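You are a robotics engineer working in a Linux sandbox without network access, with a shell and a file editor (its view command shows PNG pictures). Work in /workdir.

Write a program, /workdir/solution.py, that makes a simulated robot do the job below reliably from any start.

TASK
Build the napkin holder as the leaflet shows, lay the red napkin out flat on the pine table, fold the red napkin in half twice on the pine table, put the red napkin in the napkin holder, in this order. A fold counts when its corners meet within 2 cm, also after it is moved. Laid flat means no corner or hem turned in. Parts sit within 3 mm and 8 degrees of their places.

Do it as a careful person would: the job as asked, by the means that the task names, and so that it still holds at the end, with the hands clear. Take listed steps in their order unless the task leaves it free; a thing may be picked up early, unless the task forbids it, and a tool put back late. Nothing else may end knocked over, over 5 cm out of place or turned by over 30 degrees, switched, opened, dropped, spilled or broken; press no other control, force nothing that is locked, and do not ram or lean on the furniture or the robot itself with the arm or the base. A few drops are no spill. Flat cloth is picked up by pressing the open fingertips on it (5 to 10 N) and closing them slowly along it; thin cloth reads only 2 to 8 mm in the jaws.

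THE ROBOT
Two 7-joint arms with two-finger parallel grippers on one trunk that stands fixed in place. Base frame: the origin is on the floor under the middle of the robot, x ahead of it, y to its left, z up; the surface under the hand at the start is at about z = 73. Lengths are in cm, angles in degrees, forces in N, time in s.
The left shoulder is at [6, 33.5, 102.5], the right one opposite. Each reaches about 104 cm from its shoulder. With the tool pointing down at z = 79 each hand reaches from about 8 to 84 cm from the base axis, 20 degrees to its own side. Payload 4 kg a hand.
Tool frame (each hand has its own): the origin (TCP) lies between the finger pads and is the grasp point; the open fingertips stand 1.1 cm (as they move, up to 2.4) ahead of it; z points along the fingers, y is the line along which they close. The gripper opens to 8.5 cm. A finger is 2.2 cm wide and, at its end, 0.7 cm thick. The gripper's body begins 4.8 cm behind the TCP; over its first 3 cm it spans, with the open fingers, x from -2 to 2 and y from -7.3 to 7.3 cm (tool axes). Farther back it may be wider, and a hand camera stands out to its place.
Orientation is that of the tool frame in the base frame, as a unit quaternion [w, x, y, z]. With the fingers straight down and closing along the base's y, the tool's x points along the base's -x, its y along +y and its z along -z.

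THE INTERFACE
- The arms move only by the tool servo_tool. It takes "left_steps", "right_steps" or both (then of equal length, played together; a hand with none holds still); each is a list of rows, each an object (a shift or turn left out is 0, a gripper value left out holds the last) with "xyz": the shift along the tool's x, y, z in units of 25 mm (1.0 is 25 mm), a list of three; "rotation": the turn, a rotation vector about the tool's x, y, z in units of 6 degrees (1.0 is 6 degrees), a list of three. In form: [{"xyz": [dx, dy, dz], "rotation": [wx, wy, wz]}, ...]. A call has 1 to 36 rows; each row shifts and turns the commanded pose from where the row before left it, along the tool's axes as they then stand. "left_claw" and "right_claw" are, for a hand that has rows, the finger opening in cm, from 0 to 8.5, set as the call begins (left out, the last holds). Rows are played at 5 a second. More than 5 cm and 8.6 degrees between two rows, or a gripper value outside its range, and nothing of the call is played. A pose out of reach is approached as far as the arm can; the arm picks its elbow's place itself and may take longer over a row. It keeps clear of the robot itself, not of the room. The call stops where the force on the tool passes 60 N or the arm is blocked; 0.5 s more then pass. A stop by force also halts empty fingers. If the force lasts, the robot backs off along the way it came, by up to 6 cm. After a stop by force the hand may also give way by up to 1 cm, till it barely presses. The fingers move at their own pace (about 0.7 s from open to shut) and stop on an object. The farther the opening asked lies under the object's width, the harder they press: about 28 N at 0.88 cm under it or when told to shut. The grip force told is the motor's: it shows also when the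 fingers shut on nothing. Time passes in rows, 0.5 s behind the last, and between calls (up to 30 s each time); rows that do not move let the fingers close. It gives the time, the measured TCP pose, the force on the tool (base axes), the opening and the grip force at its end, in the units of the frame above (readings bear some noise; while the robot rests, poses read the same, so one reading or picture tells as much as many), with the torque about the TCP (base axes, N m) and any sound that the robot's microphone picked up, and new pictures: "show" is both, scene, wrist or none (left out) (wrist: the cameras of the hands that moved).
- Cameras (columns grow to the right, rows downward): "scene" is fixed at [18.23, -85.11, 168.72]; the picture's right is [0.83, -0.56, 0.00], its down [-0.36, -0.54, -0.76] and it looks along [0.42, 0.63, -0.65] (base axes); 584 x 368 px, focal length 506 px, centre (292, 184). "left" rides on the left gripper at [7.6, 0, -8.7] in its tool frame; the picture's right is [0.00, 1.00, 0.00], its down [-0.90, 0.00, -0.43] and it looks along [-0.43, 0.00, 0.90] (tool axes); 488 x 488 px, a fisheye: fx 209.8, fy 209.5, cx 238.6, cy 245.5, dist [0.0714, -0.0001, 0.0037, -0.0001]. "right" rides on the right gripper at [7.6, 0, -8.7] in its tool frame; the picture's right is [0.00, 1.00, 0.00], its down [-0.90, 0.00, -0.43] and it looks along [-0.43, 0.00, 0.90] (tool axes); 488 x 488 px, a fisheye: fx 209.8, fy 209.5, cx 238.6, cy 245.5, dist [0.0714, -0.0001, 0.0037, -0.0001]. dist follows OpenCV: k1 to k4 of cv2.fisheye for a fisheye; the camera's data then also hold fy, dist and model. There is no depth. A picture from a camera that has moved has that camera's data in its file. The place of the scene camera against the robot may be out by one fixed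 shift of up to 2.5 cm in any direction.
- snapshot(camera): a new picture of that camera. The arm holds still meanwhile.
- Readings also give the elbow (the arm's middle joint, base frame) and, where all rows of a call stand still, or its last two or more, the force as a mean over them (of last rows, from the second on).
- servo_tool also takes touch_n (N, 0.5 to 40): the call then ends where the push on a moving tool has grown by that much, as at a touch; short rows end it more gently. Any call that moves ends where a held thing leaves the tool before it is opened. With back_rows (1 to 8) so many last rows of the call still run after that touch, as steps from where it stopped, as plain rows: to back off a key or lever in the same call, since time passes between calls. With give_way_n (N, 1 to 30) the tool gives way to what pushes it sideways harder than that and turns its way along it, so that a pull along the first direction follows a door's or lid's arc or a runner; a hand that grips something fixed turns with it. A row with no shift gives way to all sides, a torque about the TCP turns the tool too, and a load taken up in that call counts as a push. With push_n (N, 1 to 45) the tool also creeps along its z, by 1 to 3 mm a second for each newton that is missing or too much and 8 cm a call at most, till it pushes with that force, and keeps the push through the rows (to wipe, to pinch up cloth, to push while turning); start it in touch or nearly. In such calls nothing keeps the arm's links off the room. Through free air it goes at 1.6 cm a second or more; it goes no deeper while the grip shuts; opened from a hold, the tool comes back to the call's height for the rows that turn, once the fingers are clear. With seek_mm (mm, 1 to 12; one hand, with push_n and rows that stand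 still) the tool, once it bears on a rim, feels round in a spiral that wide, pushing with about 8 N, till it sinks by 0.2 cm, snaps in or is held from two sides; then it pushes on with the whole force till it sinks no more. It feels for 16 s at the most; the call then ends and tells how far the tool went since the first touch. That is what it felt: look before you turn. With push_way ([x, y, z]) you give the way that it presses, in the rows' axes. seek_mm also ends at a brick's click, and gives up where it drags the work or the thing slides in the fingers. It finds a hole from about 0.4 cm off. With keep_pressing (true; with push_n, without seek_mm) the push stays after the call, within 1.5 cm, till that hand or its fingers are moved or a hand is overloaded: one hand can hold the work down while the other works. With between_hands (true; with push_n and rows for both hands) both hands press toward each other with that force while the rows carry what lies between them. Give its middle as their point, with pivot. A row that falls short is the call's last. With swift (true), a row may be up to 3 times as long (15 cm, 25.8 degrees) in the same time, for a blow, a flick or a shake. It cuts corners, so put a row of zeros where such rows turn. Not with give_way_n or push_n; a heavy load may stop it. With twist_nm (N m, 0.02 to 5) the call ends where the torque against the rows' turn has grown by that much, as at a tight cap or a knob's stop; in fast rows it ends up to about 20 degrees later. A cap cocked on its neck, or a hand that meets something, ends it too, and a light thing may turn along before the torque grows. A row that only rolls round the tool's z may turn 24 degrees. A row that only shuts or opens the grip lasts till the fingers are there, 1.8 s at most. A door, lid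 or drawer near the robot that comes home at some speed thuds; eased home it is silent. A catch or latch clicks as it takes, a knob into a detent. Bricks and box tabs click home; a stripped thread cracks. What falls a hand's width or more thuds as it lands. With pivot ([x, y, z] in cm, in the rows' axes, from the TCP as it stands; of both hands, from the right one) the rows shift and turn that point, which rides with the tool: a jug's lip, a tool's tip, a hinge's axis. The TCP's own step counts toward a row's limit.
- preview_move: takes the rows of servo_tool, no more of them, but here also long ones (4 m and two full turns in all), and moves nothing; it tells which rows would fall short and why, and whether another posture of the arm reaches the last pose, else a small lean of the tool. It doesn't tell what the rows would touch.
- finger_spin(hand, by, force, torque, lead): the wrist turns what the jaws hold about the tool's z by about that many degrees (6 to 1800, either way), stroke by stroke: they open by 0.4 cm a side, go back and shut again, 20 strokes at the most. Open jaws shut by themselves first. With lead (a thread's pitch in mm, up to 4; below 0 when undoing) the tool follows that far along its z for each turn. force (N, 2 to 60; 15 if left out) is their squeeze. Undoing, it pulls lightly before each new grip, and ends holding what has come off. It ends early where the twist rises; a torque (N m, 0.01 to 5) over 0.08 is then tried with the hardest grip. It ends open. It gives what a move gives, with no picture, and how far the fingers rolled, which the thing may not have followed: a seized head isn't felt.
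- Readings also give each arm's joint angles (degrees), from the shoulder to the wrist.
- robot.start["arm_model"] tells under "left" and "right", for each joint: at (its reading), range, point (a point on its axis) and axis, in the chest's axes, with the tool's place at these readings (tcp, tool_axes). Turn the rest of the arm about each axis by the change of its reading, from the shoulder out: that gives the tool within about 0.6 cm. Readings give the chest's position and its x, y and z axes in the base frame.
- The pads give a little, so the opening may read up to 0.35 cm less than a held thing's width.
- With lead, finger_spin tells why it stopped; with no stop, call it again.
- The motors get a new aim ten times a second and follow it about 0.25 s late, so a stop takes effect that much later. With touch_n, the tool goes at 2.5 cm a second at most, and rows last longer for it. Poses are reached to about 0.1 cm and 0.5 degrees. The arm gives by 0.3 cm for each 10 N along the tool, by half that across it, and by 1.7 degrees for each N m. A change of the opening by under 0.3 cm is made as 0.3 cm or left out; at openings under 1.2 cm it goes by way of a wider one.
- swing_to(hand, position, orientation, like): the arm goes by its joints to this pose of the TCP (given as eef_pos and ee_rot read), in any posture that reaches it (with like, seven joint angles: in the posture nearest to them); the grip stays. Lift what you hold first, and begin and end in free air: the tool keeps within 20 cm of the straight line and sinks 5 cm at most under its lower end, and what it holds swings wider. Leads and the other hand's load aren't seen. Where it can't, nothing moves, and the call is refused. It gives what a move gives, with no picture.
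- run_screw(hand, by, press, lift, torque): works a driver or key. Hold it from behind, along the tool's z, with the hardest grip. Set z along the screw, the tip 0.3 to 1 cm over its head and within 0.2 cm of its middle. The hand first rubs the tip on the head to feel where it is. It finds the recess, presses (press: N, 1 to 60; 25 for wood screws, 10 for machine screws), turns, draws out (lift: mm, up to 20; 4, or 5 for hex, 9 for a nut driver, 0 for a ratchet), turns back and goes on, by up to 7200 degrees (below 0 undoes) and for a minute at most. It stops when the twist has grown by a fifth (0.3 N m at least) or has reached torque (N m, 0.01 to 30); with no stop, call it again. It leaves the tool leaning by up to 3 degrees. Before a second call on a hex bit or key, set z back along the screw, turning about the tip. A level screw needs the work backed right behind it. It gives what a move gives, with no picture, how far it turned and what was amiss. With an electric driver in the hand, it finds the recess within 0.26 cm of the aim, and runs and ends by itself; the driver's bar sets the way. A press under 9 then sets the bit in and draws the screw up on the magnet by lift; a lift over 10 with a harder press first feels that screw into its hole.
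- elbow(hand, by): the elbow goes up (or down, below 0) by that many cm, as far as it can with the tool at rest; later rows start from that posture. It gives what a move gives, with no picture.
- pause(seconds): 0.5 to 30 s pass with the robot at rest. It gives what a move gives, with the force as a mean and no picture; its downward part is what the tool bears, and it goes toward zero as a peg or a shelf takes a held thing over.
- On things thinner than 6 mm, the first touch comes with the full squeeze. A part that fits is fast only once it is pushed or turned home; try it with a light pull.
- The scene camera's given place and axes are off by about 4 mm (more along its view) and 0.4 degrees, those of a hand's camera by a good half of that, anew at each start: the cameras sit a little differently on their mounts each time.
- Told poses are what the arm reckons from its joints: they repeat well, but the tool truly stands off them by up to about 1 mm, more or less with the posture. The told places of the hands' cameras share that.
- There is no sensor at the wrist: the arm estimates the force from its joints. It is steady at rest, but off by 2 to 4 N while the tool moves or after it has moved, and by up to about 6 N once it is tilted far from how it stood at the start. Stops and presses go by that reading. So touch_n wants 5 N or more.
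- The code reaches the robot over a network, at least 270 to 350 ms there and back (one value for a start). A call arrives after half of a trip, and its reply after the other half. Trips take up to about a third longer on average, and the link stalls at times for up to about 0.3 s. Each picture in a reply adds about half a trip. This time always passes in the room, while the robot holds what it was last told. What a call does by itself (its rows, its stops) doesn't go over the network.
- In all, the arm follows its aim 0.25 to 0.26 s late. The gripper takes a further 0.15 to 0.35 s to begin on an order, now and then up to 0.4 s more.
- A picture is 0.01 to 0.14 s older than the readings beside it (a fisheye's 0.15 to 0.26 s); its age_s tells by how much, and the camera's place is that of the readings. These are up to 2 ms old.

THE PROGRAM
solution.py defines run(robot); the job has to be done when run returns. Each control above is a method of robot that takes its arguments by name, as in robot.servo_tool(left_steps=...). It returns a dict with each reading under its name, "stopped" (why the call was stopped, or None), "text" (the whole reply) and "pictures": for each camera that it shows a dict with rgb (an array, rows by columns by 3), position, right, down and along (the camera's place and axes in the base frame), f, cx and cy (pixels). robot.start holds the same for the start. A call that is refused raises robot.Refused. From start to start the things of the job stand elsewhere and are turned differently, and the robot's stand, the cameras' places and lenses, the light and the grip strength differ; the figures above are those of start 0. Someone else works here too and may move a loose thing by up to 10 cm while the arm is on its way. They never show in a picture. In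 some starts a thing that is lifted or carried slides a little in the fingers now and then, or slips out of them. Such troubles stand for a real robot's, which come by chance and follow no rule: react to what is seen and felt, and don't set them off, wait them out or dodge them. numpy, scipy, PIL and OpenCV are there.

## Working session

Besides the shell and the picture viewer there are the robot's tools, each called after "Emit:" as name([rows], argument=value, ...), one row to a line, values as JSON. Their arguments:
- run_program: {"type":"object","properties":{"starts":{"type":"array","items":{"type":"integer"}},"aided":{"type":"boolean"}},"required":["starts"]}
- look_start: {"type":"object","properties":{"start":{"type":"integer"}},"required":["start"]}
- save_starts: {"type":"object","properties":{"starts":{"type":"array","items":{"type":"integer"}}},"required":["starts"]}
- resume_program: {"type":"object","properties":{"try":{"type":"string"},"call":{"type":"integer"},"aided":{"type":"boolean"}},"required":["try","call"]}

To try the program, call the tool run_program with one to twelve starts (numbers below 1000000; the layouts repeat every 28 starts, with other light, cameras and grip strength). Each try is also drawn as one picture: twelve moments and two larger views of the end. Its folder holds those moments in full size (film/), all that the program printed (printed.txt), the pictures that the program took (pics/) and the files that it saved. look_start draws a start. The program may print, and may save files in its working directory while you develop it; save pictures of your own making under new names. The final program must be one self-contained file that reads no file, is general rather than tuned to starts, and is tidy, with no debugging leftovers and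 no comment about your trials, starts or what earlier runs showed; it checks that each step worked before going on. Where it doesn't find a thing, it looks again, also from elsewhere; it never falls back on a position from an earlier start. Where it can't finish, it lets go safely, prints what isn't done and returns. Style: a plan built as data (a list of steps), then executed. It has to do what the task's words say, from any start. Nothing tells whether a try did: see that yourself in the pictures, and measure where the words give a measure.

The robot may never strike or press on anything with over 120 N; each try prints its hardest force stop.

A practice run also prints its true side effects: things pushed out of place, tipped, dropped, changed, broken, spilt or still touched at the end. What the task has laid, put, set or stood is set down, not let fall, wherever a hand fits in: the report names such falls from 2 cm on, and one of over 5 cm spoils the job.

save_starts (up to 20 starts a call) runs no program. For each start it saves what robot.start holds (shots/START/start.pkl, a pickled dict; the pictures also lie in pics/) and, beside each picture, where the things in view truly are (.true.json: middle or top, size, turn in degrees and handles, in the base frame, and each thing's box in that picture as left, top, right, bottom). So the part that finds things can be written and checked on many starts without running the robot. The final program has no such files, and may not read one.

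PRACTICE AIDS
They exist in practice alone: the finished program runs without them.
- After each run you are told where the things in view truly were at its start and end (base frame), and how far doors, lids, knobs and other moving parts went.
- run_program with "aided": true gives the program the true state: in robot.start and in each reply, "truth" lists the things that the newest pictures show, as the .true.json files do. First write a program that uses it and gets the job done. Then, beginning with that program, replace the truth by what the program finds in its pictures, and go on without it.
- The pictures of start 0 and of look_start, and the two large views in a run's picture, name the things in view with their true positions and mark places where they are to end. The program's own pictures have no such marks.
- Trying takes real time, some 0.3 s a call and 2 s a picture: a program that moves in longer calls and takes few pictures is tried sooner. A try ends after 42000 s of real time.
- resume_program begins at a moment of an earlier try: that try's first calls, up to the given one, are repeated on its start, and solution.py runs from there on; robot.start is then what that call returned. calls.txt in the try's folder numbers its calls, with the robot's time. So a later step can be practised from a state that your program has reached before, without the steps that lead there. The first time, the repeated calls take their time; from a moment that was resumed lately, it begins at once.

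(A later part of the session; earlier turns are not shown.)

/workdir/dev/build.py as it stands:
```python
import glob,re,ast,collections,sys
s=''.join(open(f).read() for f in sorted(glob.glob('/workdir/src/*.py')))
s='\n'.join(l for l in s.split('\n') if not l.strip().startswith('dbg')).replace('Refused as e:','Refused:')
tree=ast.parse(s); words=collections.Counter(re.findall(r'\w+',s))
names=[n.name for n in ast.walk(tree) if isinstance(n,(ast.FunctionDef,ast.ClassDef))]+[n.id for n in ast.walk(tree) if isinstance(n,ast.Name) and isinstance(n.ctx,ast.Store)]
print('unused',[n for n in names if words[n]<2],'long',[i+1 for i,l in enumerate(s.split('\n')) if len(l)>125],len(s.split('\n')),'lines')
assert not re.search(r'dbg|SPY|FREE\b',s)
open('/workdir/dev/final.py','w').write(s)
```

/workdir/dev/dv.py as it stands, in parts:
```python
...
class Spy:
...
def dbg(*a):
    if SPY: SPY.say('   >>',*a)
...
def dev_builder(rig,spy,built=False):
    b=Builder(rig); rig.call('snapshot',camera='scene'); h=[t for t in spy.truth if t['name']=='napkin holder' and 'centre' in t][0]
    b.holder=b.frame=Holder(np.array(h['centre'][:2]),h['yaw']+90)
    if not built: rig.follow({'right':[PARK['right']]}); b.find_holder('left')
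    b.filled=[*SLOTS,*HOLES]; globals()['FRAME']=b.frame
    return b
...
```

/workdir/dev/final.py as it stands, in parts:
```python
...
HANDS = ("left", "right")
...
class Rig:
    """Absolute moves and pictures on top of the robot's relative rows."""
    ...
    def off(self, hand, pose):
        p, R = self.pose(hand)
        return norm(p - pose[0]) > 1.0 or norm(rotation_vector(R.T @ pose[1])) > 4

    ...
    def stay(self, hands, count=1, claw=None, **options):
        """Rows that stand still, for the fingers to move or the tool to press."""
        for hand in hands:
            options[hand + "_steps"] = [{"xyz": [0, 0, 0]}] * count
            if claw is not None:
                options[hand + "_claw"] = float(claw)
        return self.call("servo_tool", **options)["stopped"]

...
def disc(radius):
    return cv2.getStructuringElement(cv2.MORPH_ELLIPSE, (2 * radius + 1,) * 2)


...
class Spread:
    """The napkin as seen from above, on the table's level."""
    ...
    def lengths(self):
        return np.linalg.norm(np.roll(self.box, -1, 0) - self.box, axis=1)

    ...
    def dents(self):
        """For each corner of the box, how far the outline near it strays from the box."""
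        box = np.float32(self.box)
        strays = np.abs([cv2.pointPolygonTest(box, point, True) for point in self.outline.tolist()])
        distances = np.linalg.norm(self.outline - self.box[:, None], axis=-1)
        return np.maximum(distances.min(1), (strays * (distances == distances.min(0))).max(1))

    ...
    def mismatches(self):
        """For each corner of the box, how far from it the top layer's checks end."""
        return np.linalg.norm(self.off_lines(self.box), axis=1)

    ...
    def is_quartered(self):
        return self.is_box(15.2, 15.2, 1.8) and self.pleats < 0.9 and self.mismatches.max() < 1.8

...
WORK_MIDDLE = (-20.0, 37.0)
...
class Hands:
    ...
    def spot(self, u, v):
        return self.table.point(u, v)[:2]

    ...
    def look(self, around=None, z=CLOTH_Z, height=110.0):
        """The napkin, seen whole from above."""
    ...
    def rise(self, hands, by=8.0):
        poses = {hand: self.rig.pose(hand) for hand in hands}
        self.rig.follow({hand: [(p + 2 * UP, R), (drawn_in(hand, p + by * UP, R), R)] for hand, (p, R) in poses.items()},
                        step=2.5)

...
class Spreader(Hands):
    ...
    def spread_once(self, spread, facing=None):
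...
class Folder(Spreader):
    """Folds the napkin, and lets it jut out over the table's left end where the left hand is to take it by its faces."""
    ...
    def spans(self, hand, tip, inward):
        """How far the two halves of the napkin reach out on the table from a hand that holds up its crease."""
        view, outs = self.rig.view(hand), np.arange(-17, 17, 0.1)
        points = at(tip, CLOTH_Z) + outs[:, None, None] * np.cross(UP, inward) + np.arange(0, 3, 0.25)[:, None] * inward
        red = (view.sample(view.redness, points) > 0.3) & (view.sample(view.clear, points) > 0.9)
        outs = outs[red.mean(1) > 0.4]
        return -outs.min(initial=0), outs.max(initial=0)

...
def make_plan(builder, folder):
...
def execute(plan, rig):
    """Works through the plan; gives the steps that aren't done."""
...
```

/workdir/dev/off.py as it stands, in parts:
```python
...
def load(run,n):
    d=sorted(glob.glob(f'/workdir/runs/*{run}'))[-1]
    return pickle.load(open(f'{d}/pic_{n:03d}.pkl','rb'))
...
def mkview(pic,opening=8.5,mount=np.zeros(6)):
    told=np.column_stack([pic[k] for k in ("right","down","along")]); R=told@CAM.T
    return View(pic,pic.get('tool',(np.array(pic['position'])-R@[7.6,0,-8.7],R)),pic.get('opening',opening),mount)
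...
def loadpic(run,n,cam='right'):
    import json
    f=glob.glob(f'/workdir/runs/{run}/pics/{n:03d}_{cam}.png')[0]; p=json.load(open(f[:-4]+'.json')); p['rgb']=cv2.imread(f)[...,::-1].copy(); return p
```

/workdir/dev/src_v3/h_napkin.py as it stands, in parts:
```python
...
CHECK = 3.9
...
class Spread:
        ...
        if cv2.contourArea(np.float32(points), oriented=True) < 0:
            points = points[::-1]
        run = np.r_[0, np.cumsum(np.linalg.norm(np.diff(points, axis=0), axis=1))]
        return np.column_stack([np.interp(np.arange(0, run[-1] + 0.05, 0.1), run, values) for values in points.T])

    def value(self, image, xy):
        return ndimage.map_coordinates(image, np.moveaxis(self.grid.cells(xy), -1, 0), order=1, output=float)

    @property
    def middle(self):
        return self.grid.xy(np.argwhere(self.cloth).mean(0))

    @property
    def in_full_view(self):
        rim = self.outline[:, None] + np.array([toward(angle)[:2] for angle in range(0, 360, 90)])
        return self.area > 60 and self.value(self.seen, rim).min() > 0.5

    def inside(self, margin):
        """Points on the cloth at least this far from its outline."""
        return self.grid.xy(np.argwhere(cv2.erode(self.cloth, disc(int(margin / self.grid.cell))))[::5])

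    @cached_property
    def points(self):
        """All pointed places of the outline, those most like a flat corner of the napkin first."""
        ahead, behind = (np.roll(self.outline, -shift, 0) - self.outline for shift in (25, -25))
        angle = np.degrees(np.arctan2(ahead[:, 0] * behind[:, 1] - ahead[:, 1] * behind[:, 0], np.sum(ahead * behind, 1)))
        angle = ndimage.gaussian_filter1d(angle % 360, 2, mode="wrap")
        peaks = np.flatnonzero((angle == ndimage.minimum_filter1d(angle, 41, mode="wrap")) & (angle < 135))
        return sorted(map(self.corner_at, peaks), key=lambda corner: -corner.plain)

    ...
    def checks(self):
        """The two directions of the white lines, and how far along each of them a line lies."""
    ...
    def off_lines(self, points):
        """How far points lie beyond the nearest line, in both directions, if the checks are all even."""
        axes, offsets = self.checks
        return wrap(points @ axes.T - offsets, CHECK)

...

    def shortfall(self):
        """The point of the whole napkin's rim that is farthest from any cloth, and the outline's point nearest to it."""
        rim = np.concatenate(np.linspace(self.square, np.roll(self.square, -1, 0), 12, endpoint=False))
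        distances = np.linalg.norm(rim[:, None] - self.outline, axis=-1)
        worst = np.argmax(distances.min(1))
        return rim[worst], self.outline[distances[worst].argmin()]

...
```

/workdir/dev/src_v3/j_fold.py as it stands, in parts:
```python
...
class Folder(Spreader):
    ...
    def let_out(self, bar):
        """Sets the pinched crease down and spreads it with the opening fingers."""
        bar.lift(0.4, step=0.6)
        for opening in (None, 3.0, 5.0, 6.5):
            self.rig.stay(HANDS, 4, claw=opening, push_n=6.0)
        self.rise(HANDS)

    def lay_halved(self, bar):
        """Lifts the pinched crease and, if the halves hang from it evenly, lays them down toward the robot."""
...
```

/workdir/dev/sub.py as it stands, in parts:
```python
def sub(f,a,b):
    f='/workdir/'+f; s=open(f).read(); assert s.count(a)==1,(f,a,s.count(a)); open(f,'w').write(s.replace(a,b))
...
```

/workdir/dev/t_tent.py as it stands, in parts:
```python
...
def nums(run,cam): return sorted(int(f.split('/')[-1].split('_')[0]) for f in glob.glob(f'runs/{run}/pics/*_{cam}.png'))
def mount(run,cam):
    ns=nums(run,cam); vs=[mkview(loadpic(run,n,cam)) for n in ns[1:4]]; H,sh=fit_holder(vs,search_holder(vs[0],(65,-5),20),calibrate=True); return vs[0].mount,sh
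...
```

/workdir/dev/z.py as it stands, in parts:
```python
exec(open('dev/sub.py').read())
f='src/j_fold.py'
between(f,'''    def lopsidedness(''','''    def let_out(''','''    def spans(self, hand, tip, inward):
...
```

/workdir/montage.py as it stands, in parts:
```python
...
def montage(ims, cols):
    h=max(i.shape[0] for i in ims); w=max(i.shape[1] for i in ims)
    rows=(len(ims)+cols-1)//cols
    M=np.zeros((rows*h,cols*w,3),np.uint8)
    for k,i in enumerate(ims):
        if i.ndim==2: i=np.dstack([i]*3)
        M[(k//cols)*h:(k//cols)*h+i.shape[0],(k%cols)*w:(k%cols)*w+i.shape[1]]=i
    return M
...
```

```bash
cd /workdir && cat > dev/t_f2.py <<'EOF'
exec(open('/workdir/dev/t_tent.py').read().split("if __name__")[0])
import re
R=[]
for f in sorted(glob.glob('runs/0[5-7]*/log.txt')):
    run=f.split('/')[1]; last=None
    for l in open(f):
        if m:=re.search(r'>> F2 (\d+) max (\S+)',l):
            try: d=load(run,int(m.group(1))); v=mkview(d[0]['left'],8.5,np.load(f'runs/{run}/mount.npy'))
            except Exception as e: continue
            s=Spread([v],v.origin[:2],73.35); last=[run,float(m.group(2)),round(float(s.mismatches.max()),1),round(float(s.dents.max()),1),bool(s.is_quartered),None]; R.append(last)
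        if (m:=re.search(r'>> END (\d+) max (\S+)',l)) and last: last[5]=float(m.group(2))
print(len(R))
for r in sorted(R,key=lambda r:-max(r[1],r[2]))[:16]: print(r)
run='086_start1182'; M=mount(run,'left')[0]
for n in (510,520):
    v=mkview(loadpic(run,n,'left'),8.5,M); s=Spread([v],v.origin[:2],73.35); print(n,s.lengths.round(1),s.mismatches.round(1),s.dents.round(1),round(s.pleats,2),s.is_quartered)
EOF
timeout 300 python dev/t_f2.py
```

```text
56
['065_start1015', 2.4, 0.5, 0.4, True, None]
['065_start1011', 2.2, 0.6, 0.4, True, None]
['065_start1030', 2.1, 0.4, 0.7, True, None]
['065_start1041', 1.9, 0.9, 0.3, True, None]
['065_start1045', 1.9, 0.3, 0.3, True, None]
['072_start1115', 1.6, 0.7, 0.4, True, 1.4]
['074_start1112', 1.5, 0.6, 0.3, True, 1.3]
['074_start1136', 1.5, 0.5, 0.5, True, 1.1]
['051_start1005', 1.4, 1.0, 0.7, True, 1.6]
['051_start1012', 1.4, 1.1, 0.3, True, 1.9]
['065_start1050', 1.4, 0.9, 0.8, False, None]
['069_start1084', 1.4, 0.5, 0.3, True, 1.3]
['069_start1087', 1.4, 0.7, 0.5, True, 0.9]
['071_start1105', 1.4, 0.6, 0.5, True, 0.9]
['069_start1067', 1.3, 0.5, 0.3, True, 1.2]
['071_start1107', 1.3, 1.0, 0.8, True, 1.3]
510 [15.3 15.  15.6 15.5] [0.4 0.4 0.3 0.1] [0.2 0.5 0.3 0.3] 0.05 True
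520 [15.4 15.4 15.4 15. ] [0.3 0.2 0.5 0.4] [0.4 0.2 0.2 0.5] 0.02 True
```

```bash
cd /workdir && cat > dev/t_f3.py <<'EOF'
exec(open('/workdir/dev/t_tent.py').read().split("if __name__")[0])
run='086_start1182'; M=mount(run,'left')[0]; ims=[]
ns=[n for n in nums(run,'left') if 505<n<565]; print(ns)
for n in [483]+ns:
    v=mkview(loadpic(run,n,'left'),8.5,M)
    if v.origin[2]<98: continue
    z=76.15 if v.origin[1]<5 else 73.35
    s=Spread([v],v.origin[:2],z); print(n,s.lengths.round(1),s.mismatches.round(1),s.dents.round(1),round(s.pleats,2))
    im=top(v,s.middle,*((18,0.09) if n==483 else (12,0.06)),z); cv2.putText(im,str(n),(2,14),0,.5,(0,0,0),1); ims.append(im[:400,:400])
cv2.imwrite('v/a.png',montage(ims[:4],4))
EOF
python dev/t_f3.py
```

```text
[510, 513, 520, 522, 528, 531, 551, 553, 555]
483 [15.4 31.2 14.3 30.7] [0.1 0.2 0.4 0.9] [0.3 0.2 0.5 0.6] 0.16
510 [15.3 15.  15.6 15.5] [0.4 0.4 0.3 0.1] [0.2 0.5 0.3 0.3] 0.05
520 [15.4 15.4 15.4 15. ] [0.3 0.2 0.5 0.4] [0.4 0.2 0.2 0.5] 0.02
528 [15.5 15.4 15.5 15. ] [0.3 0.2 0.4 0.5] [0.3 0.3 0.2 0.5] 0.03
551 [17.7 13.9 15.5 16. ] [1.3 2.6 0.4 1. ] [0.9 2.  0.6 0.3] 4.53
553 [17.9 13.1 15.  16. ] [1.2 2.1 0.1 0.9] [1.1 1.8 0.4 0.2] 3.45
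```

View /workdir/v/a.png

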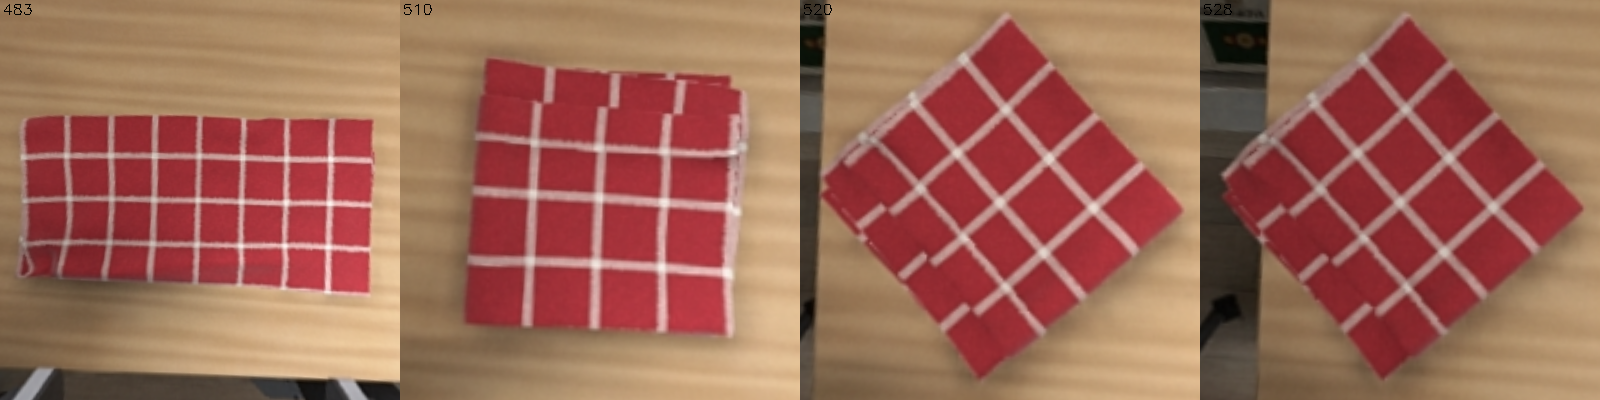

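```bash
cd /workdir && diff -rq src dev/src_v3; python - <<'EOF'
exec(open('dev/sub.py').read())
sub('src/h_napkin.py','''    def shortfall(self):''','''    @property
    def jog(self):
        """How far the white lines jump sideways well inside the outline, as where the top layer ends short."""
        middle = self.middle - self.off_lines(self.middle) @ self.checks[0]
        inner, asides, jogs = cv2.erode(self.cloth, disc(12)), np.arange(-1.5, 1.51, 0.05), []
        for way, side in itertools.permutations(self.checks[0]):
            centres = middle + CHECK * np.arange(-1, 2)[:, None, None] * side + np.arange(-9, 9, 0.1)[:, None] * way
            strips = self.value(self.lines, centres[:, :, None] + asides[:, None] * side)
            places = asides[ndimage.gaussian_filter1d(strips, 3).argmax(-1)]
            plain = (self.value(inner, centres) > 0.5) & (np.median(strips, -1) < 0.15) & (strips.max(-1) > 0.5)
            jogs.append(np.median(np.max(np.abs(places[:, 5:] - places[:, :-5]) * plain[:, 5:] * plain[:, :-5], 1)))
        return max(jogs)

    def shortfall(self):''')
sub('src/j_fold.py','''        """Sets the pinched crease down and spreads it with the opening fingers."""''','''        """Sets the pinched crease down and lays the napkin out a quarter turn round, so that other hems come to hand."""''')
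sub('src/j_fold.py','''            self.rig.stay(HANDS, 4, claw=opening, push_n=6.0)
        self.rise(HANDS)
''','''            self.rig.stay(HANDS, 4, claw=opening, push_n=6.0)
        self.rise(HANDS)
        self.spread_once(self.look(self.spot(*WORK_MIDDLE)), self.way(-90))
''')
EOF
cat > dev/t_f4.py <<'EOF'
exec(open('/workdir/dev/t_tent.py').read().split("if __name__")[0])
import re
R=[]
for f in sorted(glob.glob('runs/0[5-7]*/log.txt')):
    run=f.split('/')[1]
    for l in open(f):
        if m:=re.search(r'>> (F2|END) (\d+) max (\S+)',l):
            try: d=load(run,int(m.group(2))); v=mkview(d[0]['left'],8.5,np.load(f'runs/{run}/mount.npy'))
            except Exception as e: continue
            s=Spread([v],v.origin[:2],73.35 if m.group(1)=='F2' else 76.15); R.append((round(float(s.jog),2),run,m.group(1),float(m.group(3)),bool(s.is_quartered)))
for k in ('F2','END'):
    A=[r for r in R if r[2]==k]; print(k,len(A),np.percentile([r[0] for r in A],(50,90)),sorted(A)[::-1][:5])
run='086_start1182'; M=mount(run,'left')[0]
for n in (510,520,528):
    v=mkview(loadpic(run,n,'left'),8.5,M); print(n,round(Spread([v],v.origin[:2],73.35).jog,2))
EOF
timeout 300 python dev/t_f4.py; cat dev/res.py; ls dev/sol_*; grep -h "tent 7" -B1 runs/074_start1137/log.txt runs/075*/log.txt | cut -c1-120; grep -l "tent 7" runs/06[0-6]*/log.txt | tail -3
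```

```text
F2 56 [0.05 0.1 ] [(1.55, '065_start1050', 'F2', 1.4, False), (0.1, '074_start1115', 'F2', 1.2, True), (0.1, '071_start1108', 'F2', 1.3, True), (0.1, '071_start1106', 'F2', 0.7, True), (0.1, '071_start1101', 'F2', 0.6, True)]
END 50 [0.1 0.1] [(0.1, '074_start1138', 'END', 0.6, True), (0.1, '074_start1136', 'END', 1.1, True), (0.1, '074_start1135', 'END', 1.4, True), (0.1, '074_start1132', 'END', 1.5, False), (0.1, '074_start1130', 'END', 1.0, True)]
510 0.6
520 0.6
528 0.65
# head for resumed tests: true holder, stored mount
exec(open('/workdir/dev/off.py').read())
import os,json,random
START=int(os.getcwd().split('start')[-1].split('_')[0]); random.seed(START)
def resumed(robot,src):
    global SPY,FRAME
    SPY=spy=Spy(robot); rig=Rig(spy); b=Builder(rig); T=[]
    for f in glob.glob(f'/workdir/shots/{START%28}/**/*.true.json',recursive=True):
        j=json.load(open(f)); T+=j if isinstance(j,list) else j.get('things',[])
    h=[x for x in T if x['name']=='napkin holder' and 'centre' in x][0]
    FRAME=b.holder=b.frame=Holder(np.array(h['centre'][:2]),h['yaw']+90); b.filled=[*SLOTS,*HOLES]
    rig.mounts['left']=np.load(f'/workdir/runs/{src}_start{START}/mount.npy')
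    s=Folder(rig,b); s.table=b.frame; spy.snapshot(camera='left')
    return spy,rig,b,s
dev/sol_back.py
dev/sol_build.py
dev/sol_cyc.py
dev/sol_data.py
dev/sol_draw.py
dev/sol_full.py
dev/sol_glare.py
dev/sol_glare2.py
dev/sol_glare3.py
dev/sol_pin.py
dev/sol_res.py
392 snapshot {'camera': 'right'} taken
   >> tent 7 [[12.5, 12.5], [10.5, 13.2]]
--
490 snapshot {'camera': 'right'} taken
   >> tent 7 [[11.1, 10.6], [10.7, 11.3]]
--
51 snapshot {'camera': 'right'} taken
   >> tent 7 [[10.8, 11.0], [10.5, 10.6]]
```

```bash
cd /workdir && python - <<'EOF'
exec(open('dev/sub.py').read())
s=open('src/h_napkin.py').read()
if 'self.jog <' not in s: sub('src/h_napkin.py',"self.pleats < 0.9 and self.mismatches.max() < 1.8","self.pleats < 0.9 and self.mismatches.max() < 1.8 and self.jog < 0.35")
EOF
python dev/build.py; diff dev/final_v3.py dev/final.py
cat > solution.py <<'EOF'
exec(open('/workdir/dev/off.py').read())
def run(robot):
    global SPY
    SPY=spy=Spy(robot); rig=Rig(spy); b=dev_builder(rig,spy); s=Folder(rig,b); spans=s.spans; k=[0]; t0=time.time(); look=s.look
    def forced(*a):
        r=spans(*a); k[0]+=1; dbg('true span',np.round(r,1)); return (r[0]+3,r[1]) if k[0]==1 else r
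    def capped(*a,**kw):
        if time.time()-t0>1300: raise TimeoutError
        return look(*a,**kw)
    s.spans=forced; s.look=capped
    try: print([x.name for x in execute(make_plan(b,s)[9:11],rig)])
    except TimeoutError: print('my time cap')
EOF
```

```text
unused [] long [] 2229 lines
1562a1563,1575
>     @property
>     def jog(self):
>         """How far the white lines jump sideways well inside the outline, as where the top layer ends short."""
>         middle = self.middle - self.off_lines(self.middle) @ self.checks[0]
>         inner, asides, jogs = cv2.erode(self.cloth, disc(12)), np.arange(-1.5, 1.51, 0.05), []
>         for way, side in itertools.permutations(self.checks[0]):
>             centres = middle + CHECK * np.arange(-1, 2)[:, None, None] * side + np.arange(-9, 9, 0.1)[:, None] * way
>             strips = self.value(self.lines, centres[:, :, None] + asides[:, None] * side)
>             places = asides[ndimage.gaussian_filter1d(strips, 3).argmax(-1)]
>             plain = (self.value(inner, centres) > 0.5) & (np.median(strips, -1) < 0.15) & (strips.max(-1) > 0.5)
>             jogs.append(np.median(np.max(np.abs(places[:, 5:] - places[:, :-5]) * plain[:, 5:] * plain[:, :-5], 1)))
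>         return max(jogs)
> 
1589c1602
<         return self.is_box(15.2, 15.2, 1.8) and self.pleats < 0.9 and self.mismatches.max() < 1.8
---
>         return self.is_box(15.2, 15.2, 1.8) and self.pleats < 0.9 and self.mismatches.max() < 1.8 and self.jog < 0.35
2014c2027
<         """Sets the pinched crease down and spreads it with the opening fingers."""
---
>         """Sets the pinched crease down and lays the napkin out a quarter turn round, so that other hems come to hand."""
2018a2032
>         self.spread_once(self.look(self.spot(*WORK_MIDDLE)), self.way(-90))
```

Emit:
run_program(starts=[1182,1140], aided=true)

```text
start 1182: the program ran to its end; ended at 351 s after 140 calls; force stops 0; side effects: none; picture: runs/087_start1182/film.png
truly, at the start (base frame, cm): napkin holder middle [68.2, -8.9, 75.0], turned -92.0 degrees; long picket fence middle [79.2, -29.3, 76.3], turned -56.0 degrees; long picket fence middle [65.0, -44.3, 75.7], turned -97.0 degrees; long picket fence middle [69.6, -31.8, 76.3], turned -92.0 degrees; turned green tree middle [60.5, -30.4, 77.4], turned -48.0 degrees; turned green tree middle [75.9, -37.3, 77.4], turned -90.0 degrees; turned green tree middle [46.4, -35.2, 76.2], turned -122.0 degrees; turned green tree middle [47.7, -27.6, 76.2], turned -95.0 degrees; red napkin middle [81.7, 31.3, 74.7], its own corners [[85.7, 34.0, 73.3], [87.1, 25.3, 73.1], [81.1, 24.4, 73.1], [73.5, 44.4, 73.2]], 33% lying open; pine table top [64.5, -30.1, 73.0], turned -92.0 degrees; napkin holder top [68.2, -8.9, 75.8], turned -92.0 degrees; brown project board middle [68.0, -17.2, 73.6], turned -92.0 degrees
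truly, at the end (base frame, cm): napkin holder middle [68.2, -8.9, 75.0], turned -92.0 degrees; long picket fence middle [79.2, -29.3, 76.3], turned -56.0 degrees; long picket fence middle [65.0, -44.3, 75.7], turned -97.0 degrees; long picket fence middle [69.6, -31.8, 76.3], turned -92.0 degrees; turned green tree middle [60.5, -30.4, 77.4], turned -48.0 degrees; turned green tree middle [75.9, -37.3, 77.4], turned -90.0 degrees; turned green tree middle [46.4, -35.2, 76.2], turned -122.0 degrees; turned green tree middle [47.7, -27.6, 76.2], turned -95.0 degrees; red napkin middle [48.3, 30.1, 73.4], its own corners [[61.9, 44.7, 73.1], [34.6, 44.5, 73.1], [35.3, 15.3, 73.1], [61.7, 15.1, 73.1]], 80% lying open; pine table top [64.5, -30.1, 73.0], turned -92.0 degrees; napkin holder top [68.2, -8.9, 75.8], turned -92.0 degrees; carton leaflet middle [73.3, 76.0, 86.3], turned -92.0 degrees; brown project board middle [68.0, -17.2, 73.6], turned -92.0 degrees
my time cap

start 1140: the program ran to its end; ended at 316 s after 130 calls; force stops 0; side effects: none; picture: runs/087_start1140/film.png
truly, at the start (base frame, cm): napkin holder middle [70.7, -9.8, 75.0], turned -85.0 degrees; long picket fence middle [86.6, -38.8, 76.3], turned 105.0 degrees; long picket fence middle [67.6, -37.8, 76.3], turned -160.0 degrees; long picket fence middle [76.3, -38.6, 76.3], turned 77.0 degrees; turned green tree middle [71.8, -29.2, 77.4], turned 150.0 degrees; turned green tree middle [70.3, -46.4, 76.2], turned 39.0 degrees; turned green tree middle [58.2, -28.2, 77.4], turned -66.0 degrees; turned green tree middle [55.6, -37.8, 76.2], turned 157.0 degrees; red napkin middle [76.3, 32.7, 74.6], its own corners [[79.4, 35.7, 73.1], [82.3, 28.3, 73.9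], [74.1, 24.1, 73.1], [70.4, 44.3, 73.1]], 32% lying open; pine table top [69.5, -31.3, 73.0], turned -85.0 degrees; napkin holder top [70.7, -9.8, 75.8], turned -85.0 degrees; brown project board middle [71.5, -18.1, 73.6], turned -85.0 degrees
truly, at the end (base frame, cm): napkin holder middle [70.7, -9.8, 75.0], turned -85.0 degrees; long picket fence middle [86.6, -38.8, 76.3], turned 105.0 degrees; long picket fence middle [67.6, -37.8, 76.3], turned -160.0 degrees; long picket fence middle [76.3, -38.6, 76.3], turned 77.0 degrees; turned green tree middle [71.8, -29.2, 77.4], turned 150.0 degrees; turned green tree middle [70.3, -46.4, 76.2], turned 39.0 degrees; turned green tree middle [58.2, -28.2, 77.4], turned -66.0 degrees; turned green tree middle [55.6, -37.8, 76.2], turned 157.0 degrees; red napkin middle [40.2, 26.6, 73.2], its own corners [[49.2, 11.7, 73.9], [49.2, 12.1, 73.1], [44.9, 43.5, 73.1], [46.1, 42.7, 73.1]], 50% lying open; pine table top [69.5, -31.3, 73.0], turned -85.0 degrees; napkin holder top [70.7, -9.8, 75.8], turned -85.0 degrees; brown project board middle [71.5, -18.1, 73.6], turned -85.0 degrees
[]
```

```bash
cd /workdir && cp solution.py dev/sol_turn.py; cp dev/final_v3.py solution.py; for d in $(ls -d runs/* | tail -2); do echo $d; grep ">> \(look\|tent\|true span\|F1\|STEP\|band\|pinched\)" $d/log.txt | cut -c1-75; done
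```

```text
runs/087_start1140
   >> STEP lay the napkin out flat
   >> look 12 0.32 top 78.7 err [28.4, 23.8, 5.3, 5.3] box [16.2 22.1 19.1 
   >> look 20 0.6 top 76.8 err [12.9, 9.9, 4.8, 4.8] box [25.2 29.2 15.5 32
   >> pinched [0.19, 0.23]
   >> band 1.0 1.0 29.0
   >> look 40 0.75 top 74.0 err [0.9, 0.1, 14.3, 10.3] box [20.8 30.4 23.7 
   >> look 53 0.99 top 73.8 err [0.7, 0.4, 0.4, 0.0] box [30.8 30.3 31.  30
   >> STEP fold the napkin in half
   >> pinched [0.23, 0.19]
   >> true span [10.6 10.7]
   >> true span [10.6 11.1]
   >> tent 7 [[13.6, 10.7], [10.6, 11.1]]
   >> look 74 0.78 top 75.8 err [5.4, 6.6, 0.0, 0.0] box [23.3 29.6 25.4 31
   >> pinched [0.23, 0.19]
   >> band 1.0 1.0 29.0
   >> look 94 0.82 top 73.9 err [0.8, 8.5, 9.1, 0.2] box [30.2 25.1 30.5 24
   >> STEP lay the napkin out flat
   >> look 107 1.0 top 73.9 err [0.9, 0.1, 0.3, 0.3] box [30.9 30.5 30.3 31
   >> look 109 1.0 top 73.9 err [0.9, 0.1, 0.3, 0.3] box [30.8 30.9 30.3 31
   >> STEP fold the napkin in half
   >> pinched [0.19, 0.19]
   >> true span [11.  11.1]
   >> true span [10.8 11. ]
   >> tent 7 [[11.0, 11.1], [10.8, 11.0]]
   >> look 130 0.5 top 74.9 err [31.3, 0.2, 0.2, 30.1] box [30.6 15.2 31.7 
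   >> F1 130 0-1 -0.0 -0.4 0.8 | 3-2 1.1 -0.9 0.0 top 74.9 w [8.51, 3.5]
runs/087_start1182
   >> STEP lay the napkin out flat
   >> look 12 0.33 top 78.4 err [25.7, 12.6, 12.6, 13.0] box [19.1 15.3 21.
   >> look 20 0.68 top 77.8 err [21.4, 4.1, 4.1, 11.5] box [31.4 29.8 16.2 
   >> look 22 0.68 top 77.8 err [21.4, 4.1, 4.1, 11.5] box [31.2 29.9 16.9 
   >> pinched [0.25, 0.2]
   >> band 0.91 1.0 17.0
   >> look 42 0.78 top 75.8 err [1.9, 1.9, 12.1, 3.9] box [26.3 29.  28.1 2
   >> pinched [0.2, 0.85]
   >> band 1.0 1.0 29.0
   >> look 62 0.76 top 73.6 err [10.3, 10.6, 0.2, 0.1] box [23.1 30.4 23.3 
   >> look 75 0.99 top 73.6 err [0.3, 0.2, 0.3, 0.1] box [30.9 30.3 31.2 31
   >> STEP fold the napkin in half
   >> pinched [0.0, 0.2]
   >> STEP lay the napkin out flat
   >> look 89 0.92 top 74.7 err [1.1, 1.3, 1.3, 1.1] box [28.  30.9 29.2 30
   >> pinched [0.2, 0.2]
   >> band 1.0 1.0 29.0
   >> look 109 0.81 top 73.6 err [0.1, 9.0, 9.0, 0.1] box [24.6 31.3 24.3 3
   >> look 122 0.99 top 73.5 err [0.0, 0.3, 0.5, 0.0] box [31.1 31.1 31.2 3
   >> STEP fold the napkin in half
   >> pinched [0.2, 0.2]
   >> true span [11.  10.9]
   >> true span [10.7 10.8]
   >> tent 7 [[14.0, 10.9], [10.7, 10.8]]
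```

```bash
cd /workdir && ls -la . dev src | head -120 && md5sum solution.py dev/final*.py && diff solution.py dev/final.py; wc solution.py
```

```text
.:
total 164
drwxr-xr-x  10 agent agent   4096 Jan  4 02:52 .
drwxr-xr-x  22 root  root    4096 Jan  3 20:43 ..
drwxr-xr-x   2 agent agent   4096 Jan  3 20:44 __pycache__
drwxr-xr-x   5 agent agent   4096 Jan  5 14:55 dev
-rw-r--r--   1 agent agent    598 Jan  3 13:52 montage.py
drwxr-xr-x   2 agent agent   4096 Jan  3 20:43 pics
drwxr-xr-x 325 agent agent  12288 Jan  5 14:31 runs
drwxr-xr-x  30 agent agent   4096 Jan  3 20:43 shots
-rw-r--r--   1 agent agent 110289 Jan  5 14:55 solution.py
drwxr-xr-x   2 agent agent   4096 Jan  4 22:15 src
drwxr-xr-x   3 agent agent   4096 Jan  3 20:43 start0
-rw-r--r--   1 agent agent    959 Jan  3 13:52 tab.py
drwxr-xr-x   2 agent agent   4096 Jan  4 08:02 v

dev:
total 964
drwxr-xr-x  5 agent agent   4096 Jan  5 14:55 .
drwxr-xr-x 10 agent agent   4096 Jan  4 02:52 ..
drwxr-xr-x  2 agent agent   4096 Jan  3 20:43 __pycache__
-rw-r--r--  1 agent agent  24044 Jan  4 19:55 bias.pkl
-rw-r--r--  1 agent agent    685 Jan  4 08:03 build.py
-rw-r--r--  1 agent agent   7856 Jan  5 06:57 c_view_try2.py
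-rw-r--r--  1 agent agent     41 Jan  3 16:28 cl.py
-rw-r--r--  1 agent agent 107370 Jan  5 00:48 close.pkl
-rw-r--r--  1 agent agent    527 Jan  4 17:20 crop.py
-rw-r--r--  1 agent agent   2018 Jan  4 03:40 dry.py
-rw-r--r--  1 agent agent   6545 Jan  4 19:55 dv.py
-rwxr-xr-x  1 agent agent    341 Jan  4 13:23 ev.sh
-rw-r--r--  1 agent agent 111344 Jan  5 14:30 final.py
-rw-r--r--  1 agent agent 103468 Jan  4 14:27 final_v1.py
-rw-r--r--  1 agent agent 108442 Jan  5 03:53 final_v2.py
-rw-r--r--  1 agent agent 110289 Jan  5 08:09 final_v3.py
-rwxr-xr-x  1 agent agent    178 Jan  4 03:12 fs.sh
-rw-r--r--  1 agent agent   1759 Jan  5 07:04 glare_variants.py
-rw-r--r--  1 agent agent   2104 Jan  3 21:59 head1.py
-rw-r--r--  1 agent agent  13171 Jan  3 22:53 i_cloth_v1.py
-rw-r--r--  1 agent agent  12023 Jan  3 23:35 i_cloth_v2.py
-rw-r--r--  1 agent agent  16455 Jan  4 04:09 i_cloth_v3.py
-rw-r--r--  1 agent agent    449 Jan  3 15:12 inhand.py
-rw-r--r--  1 agent agent   1964 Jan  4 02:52 j_fold_crease.py
-rw-r--r--  1 agent agent   7082 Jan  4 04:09 j_fold_v1.py
-rwxr-xr-x  1 agent agent    350 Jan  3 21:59 lg.sh
-rw-r--r--  1 agent agent    871 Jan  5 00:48 mk_close.py
-rw-r--r--  1 agent agent   1116 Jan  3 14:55 mounts.pkl
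-rw-r--r--  1 agent agent   1656 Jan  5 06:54 off.py
-rw-r--r--  1 agent agent    785 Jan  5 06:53 pics.py
-rw-r--r--  1 agent agent    699 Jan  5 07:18 pics2.py
-rw-r--r--  1 agent agent   1564 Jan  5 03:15 pinch_stats.py
-rw-r--r--  1 agent agent    569 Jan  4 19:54 pre.py
-rw-r--r--  1 agent agent    798 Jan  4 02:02 res.py
-rwxr-xr-x  1 agent agent    968 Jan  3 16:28 rows.sh
-rw-r--r--  1 agent agent    436 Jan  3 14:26 scn.sh
-rw-r--r--  1 agent agent    823 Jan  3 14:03 show.py
-rw-r--r--  1 agent agent    528 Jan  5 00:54 sol_back.py
-rw-r--r--  1 agent agent    615 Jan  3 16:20 sol_build.py
-rw-r--r--  1 agent agent   1188 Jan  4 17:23 sol_cyc.py
-rw-r--r--  1 agent agent   1374 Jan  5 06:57 sol_data.py
-rw-r--r--  1 agent agent    680 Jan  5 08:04 sol_draw.py
-rw-r--r--  1 agent agent    810 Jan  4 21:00 sol_full.py
-rw-r--r--  1 agent agent   1374 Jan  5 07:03 sol_glare.py
-rw-r--r--  1 agent agent    810 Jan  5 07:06 sol_glare2.py
-rw-r--r--  1 agent agent    451 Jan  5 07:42 sol_glare3.py
-rw-r--r--  1 agent agent   1007 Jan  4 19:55 sol_pin.py
-rw-r--r--  1 agent agent    157 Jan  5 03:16 sol_res.py
-rw-r--r--  1 agent agent    575 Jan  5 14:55 sol_turn.py
drwxr-xr-x  2 agent agent   4096 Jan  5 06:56 src_v2
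drwxr-xr-x  2 agent agent   4096 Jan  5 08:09 src_v3
-rw-r--r--  1 agent agent    273 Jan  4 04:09 sub.py
-rw-r--r--  1 agent agent   1054 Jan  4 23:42 sum.py
-rw-r--r--  1 agent agent   1014 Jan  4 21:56 t_1086.py
-rw-r--r--  1 agent agent    996 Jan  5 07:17 t_aim.py
-rw-r--r--  1 agent agent   1708 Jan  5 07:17 t_aim2.py
-rw-r--r--  1 agent agent   1422 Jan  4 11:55 t_band.py
-rw-r--r--  1 agent agent   2841 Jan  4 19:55 t_bias.py
-rw-r--r--  1 agent agent     59 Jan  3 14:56 t_col.py
-rw-r--r--  1 agent agent   2299 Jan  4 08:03 t_dry.py
-rw-r--r--  1 agent agent   1324 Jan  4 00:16 t_edge.py
-rw-r--r--  1 agent agent    779 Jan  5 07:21 t_end.py
-rw-r--r--  1 agent agent    880 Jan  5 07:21 t_end2.py
-rw-r--r--  1 agent agent    986 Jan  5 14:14 t_f2.py
-rw-r--r--  1 agent agent    607 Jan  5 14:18 t_f3.py
-rw-r--r--  1 agent agent    852 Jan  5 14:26 t_f4.py
-rw-r--r--  1 agent agent   1701 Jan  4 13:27 t_flat.py
-rw-r--r--  1 agent agent    448 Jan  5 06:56 t_glare.py
-rw-r--r--  1 agent agent   1175 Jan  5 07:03 t_glare2.py
-rw-r--r--  1 agent agent    343 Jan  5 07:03 t_glare3.py
-rw-r--r--  1 agent agent   1120 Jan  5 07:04 t_glare4.py
-rw-r--r--  1 agent agent   1130 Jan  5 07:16 t_glare5.py
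-rw-r--r--  1 agent agent    477 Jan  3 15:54 t_h2.py
-rw-r--r--  1 agent agent   2539 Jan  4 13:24 t_held.py
-rw-r--r--  1 agent agent    696 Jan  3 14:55 t_holder.py
-rw-r--r--  1 agent agent    477 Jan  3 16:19 t_n0.py
-rw-r--r--  1 agent agent    493 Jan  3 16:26 t_n1.py
-rw-r--r--  1 agent agent    578 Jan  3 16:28 t_n2.py
-rw-r--r--  1 agent agent    755 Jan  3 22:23 t_n3.py
-rw-r--r--  1 agent agent   1199 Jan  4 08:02 t_neat.py
-rw-r--r--  1 agent agent    756 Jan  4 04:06 t_over.py
-rw-r--r--  1 agent agent    910 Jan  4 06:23 t_pairs.py
-rw-r--r--  1 agent agent   1112 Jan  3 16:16 t_parts.py
-rw-r--r--  1 agent agent   1254 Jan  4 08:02 t_pinch.py
-rw-r--r--  1 agent agent   1655 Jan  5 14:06 t_tent.py
-rw-r--r--  1 agent agent   1081 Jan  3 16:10 t_w.py
-rw-r--r--  1 agent agent   2870 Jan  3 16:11 t_w2.py
-rw-r--r--  1 agent agent   3130 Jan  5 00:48 t_white.py
-rw-r--r--  1 agent agent    250 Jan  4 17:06 tm.py
-rw-r--r--  1 agent agent    573 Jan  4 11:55 tops.py
-rwxr-xr-x  1 agent agent    495 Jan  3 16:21 tops.sh
-rw-r--r--  1 agent agent   1823 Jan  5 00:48 white_variants.py
-rw-r--r--  1 agent agent   2401 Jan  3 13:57 xl.py
-rw-r--r--  1 agent agent   1236 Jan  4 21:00 z.py

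src:
total 136
drwxr-xr-x  2 agent agent  4096 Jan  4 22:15 .
drwxr-xr-x 10 agent agent  4096 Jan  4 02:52 ..
-rw-r--r--  1 agent agent  5144 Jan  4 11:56 a_base.py
-rw-r--r--  1 agent agent  7929 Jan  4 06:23 b_rig.py
-rw-r--r--  1 agent agent  6968 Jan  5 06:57 c_view.py
6948ba4e350f490232e044938e7d21ac  solution.py
eab1ff89c6d011ee1ad2f78abf939599  dev/final.py
bc965c2f1dda2b1c585007651beedab6  dev/final_v1.py
fb2116c1e75185402bbff023ce340e5a  dev/final_v2.py
6948ba4e350f490232e044938e7d21ac  dev/final_v3.py
1562a1563,1575
>     @property
>     def jog(self):
>         """How far the white lines jump sideways well inside the outline, as where the top layer ends short."""
>         middle = self.middle - self.off_lines(self.middle) @ self.checks[0]
>         inner, asides, jogs = cv2.erode(self.cloth, disc(12)), np.arange(-1.5, 1.51, 0.05), []
>         for way, side in itertools.permutations(self.checks[0]):
>             centres = middle + CHECK * np.arange(-1, 2)[:, None, None] * side + np.arange(-9, 9, 0.1)[:, None] * way
>             strips = self.value(self.lines, centres[:, :, None] + asides[:, None] * side)
>             places = asides[ndimage.gaussian_filter1d(strips, 3).argmax(-1)]
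>             plain = (self.value(inner, centres) > 0.5) & (np.median(strips, -1) < 0.15) & (strips.max(-1) > 0.5)
>             jogs.append(np.median(np.max(np.abs(places[:, 5:] - places[:, :-5]) * plain[:, 5:] * plain[:, :-5], 1)))
>         return max(jogs)
> 
1589c1602
<         return self.is_box(15.2, 15.2, 1.8) and self.pleats < 0.9 and self.mismatches.max() < 1.8
---
>         return self.is_box(15.2, 15.2, 1.8) and self.pleats < 0.9 and self.mismatches.max() < 1.8 and self.jog < 0.35
2014c2027
<         """Sets the pinched crease down and spreads it with the opening fingers."""
---
>         """Sets the pinched crease down and lays the napkin out a quarter turn round, so that other hems come to hand."""
2018a2032
>         self.spread_once(self.look(self.spot(*WORK_MIDDLE)), self.way(-90))
  2214  13091 110289 solution.py
```

```bash
cd /workdir && ls runs | tail -20; for d in runs/086*; do echo "== $d: $(tail -1 $d/calls.txt | cut -c1-100)"; tail -4 $d/printed.txt | cut -c1-160; done; grep -nE "open\(|pickle|imwrite|imread|np\.load|np\.save|truth|TODO|debug|DEBUG" solution.py; grep -n "print(" solution.py; grep -nE "^(import|from) " solution.py; python -m pyflakes solution.py 2>&1 | head
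```

```text
080_start1145
081_start1145
082_start1106
083_start1106
084_start1106
085_start1106
086_start1180
086_start1181
086_start1182
086_start1183
086_start1184
086_start1185
086_start1186
086_start1187
086_start1188
086_start1189
086_start1190
086_start1191
087_start1140
087_start1182
== runs/086_start1180: 356 723.7 s servo_tool
All steps are done.
== runs/086_start1181: 403 862.1 s servo_tool
All steps are done.
== runs/086_start1182: 1829 4545.3 s servo_tool
Not done: fold the napkin in half; fold the napkin in half again; put the napkin in the holder; see that the holder is still complete
== runs/086_start1183: 377 807.1 s servo_tool
All steps are done.
== runs/086_start1184: 391 810.6 s servo_tool
All steps are done.
== runs/086_start1185: 382 819.0 s servo_tool
All steps are done.
== runs/086_start1186: 378 821.3 s servo_tool
All steps are done.
== runs/086_start1187: 437 922.5 s servo_tool
All steps are done.
== runs/086_start1188: 380 827.0 s servo_tool
All steps are done.
== runs/086_start1189: 344 756.0 s servo_tool
All steps are done.
== runs/086_start1190: 358 735.9 s servo_tool
All steps are done.
== runs/086_start1191: 398 873.9 s servo_tool
All steps are done.
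2199:            print(f"{step.name}: {trouble}")
2214:    print("Not done: " + "; ".join(step.name for step in undone) if undone else "All steps are done.")
5:import copy
6:import itertools
7:from dataclasses import dataclass, replace
8:from functools import cached_property, partial
10:import cv2
11:import numpy as np
12:from scipy import ndimage, optimize
13:from scipy.spatial.transform import Rotation
python3.13: No module named pyflakes
```

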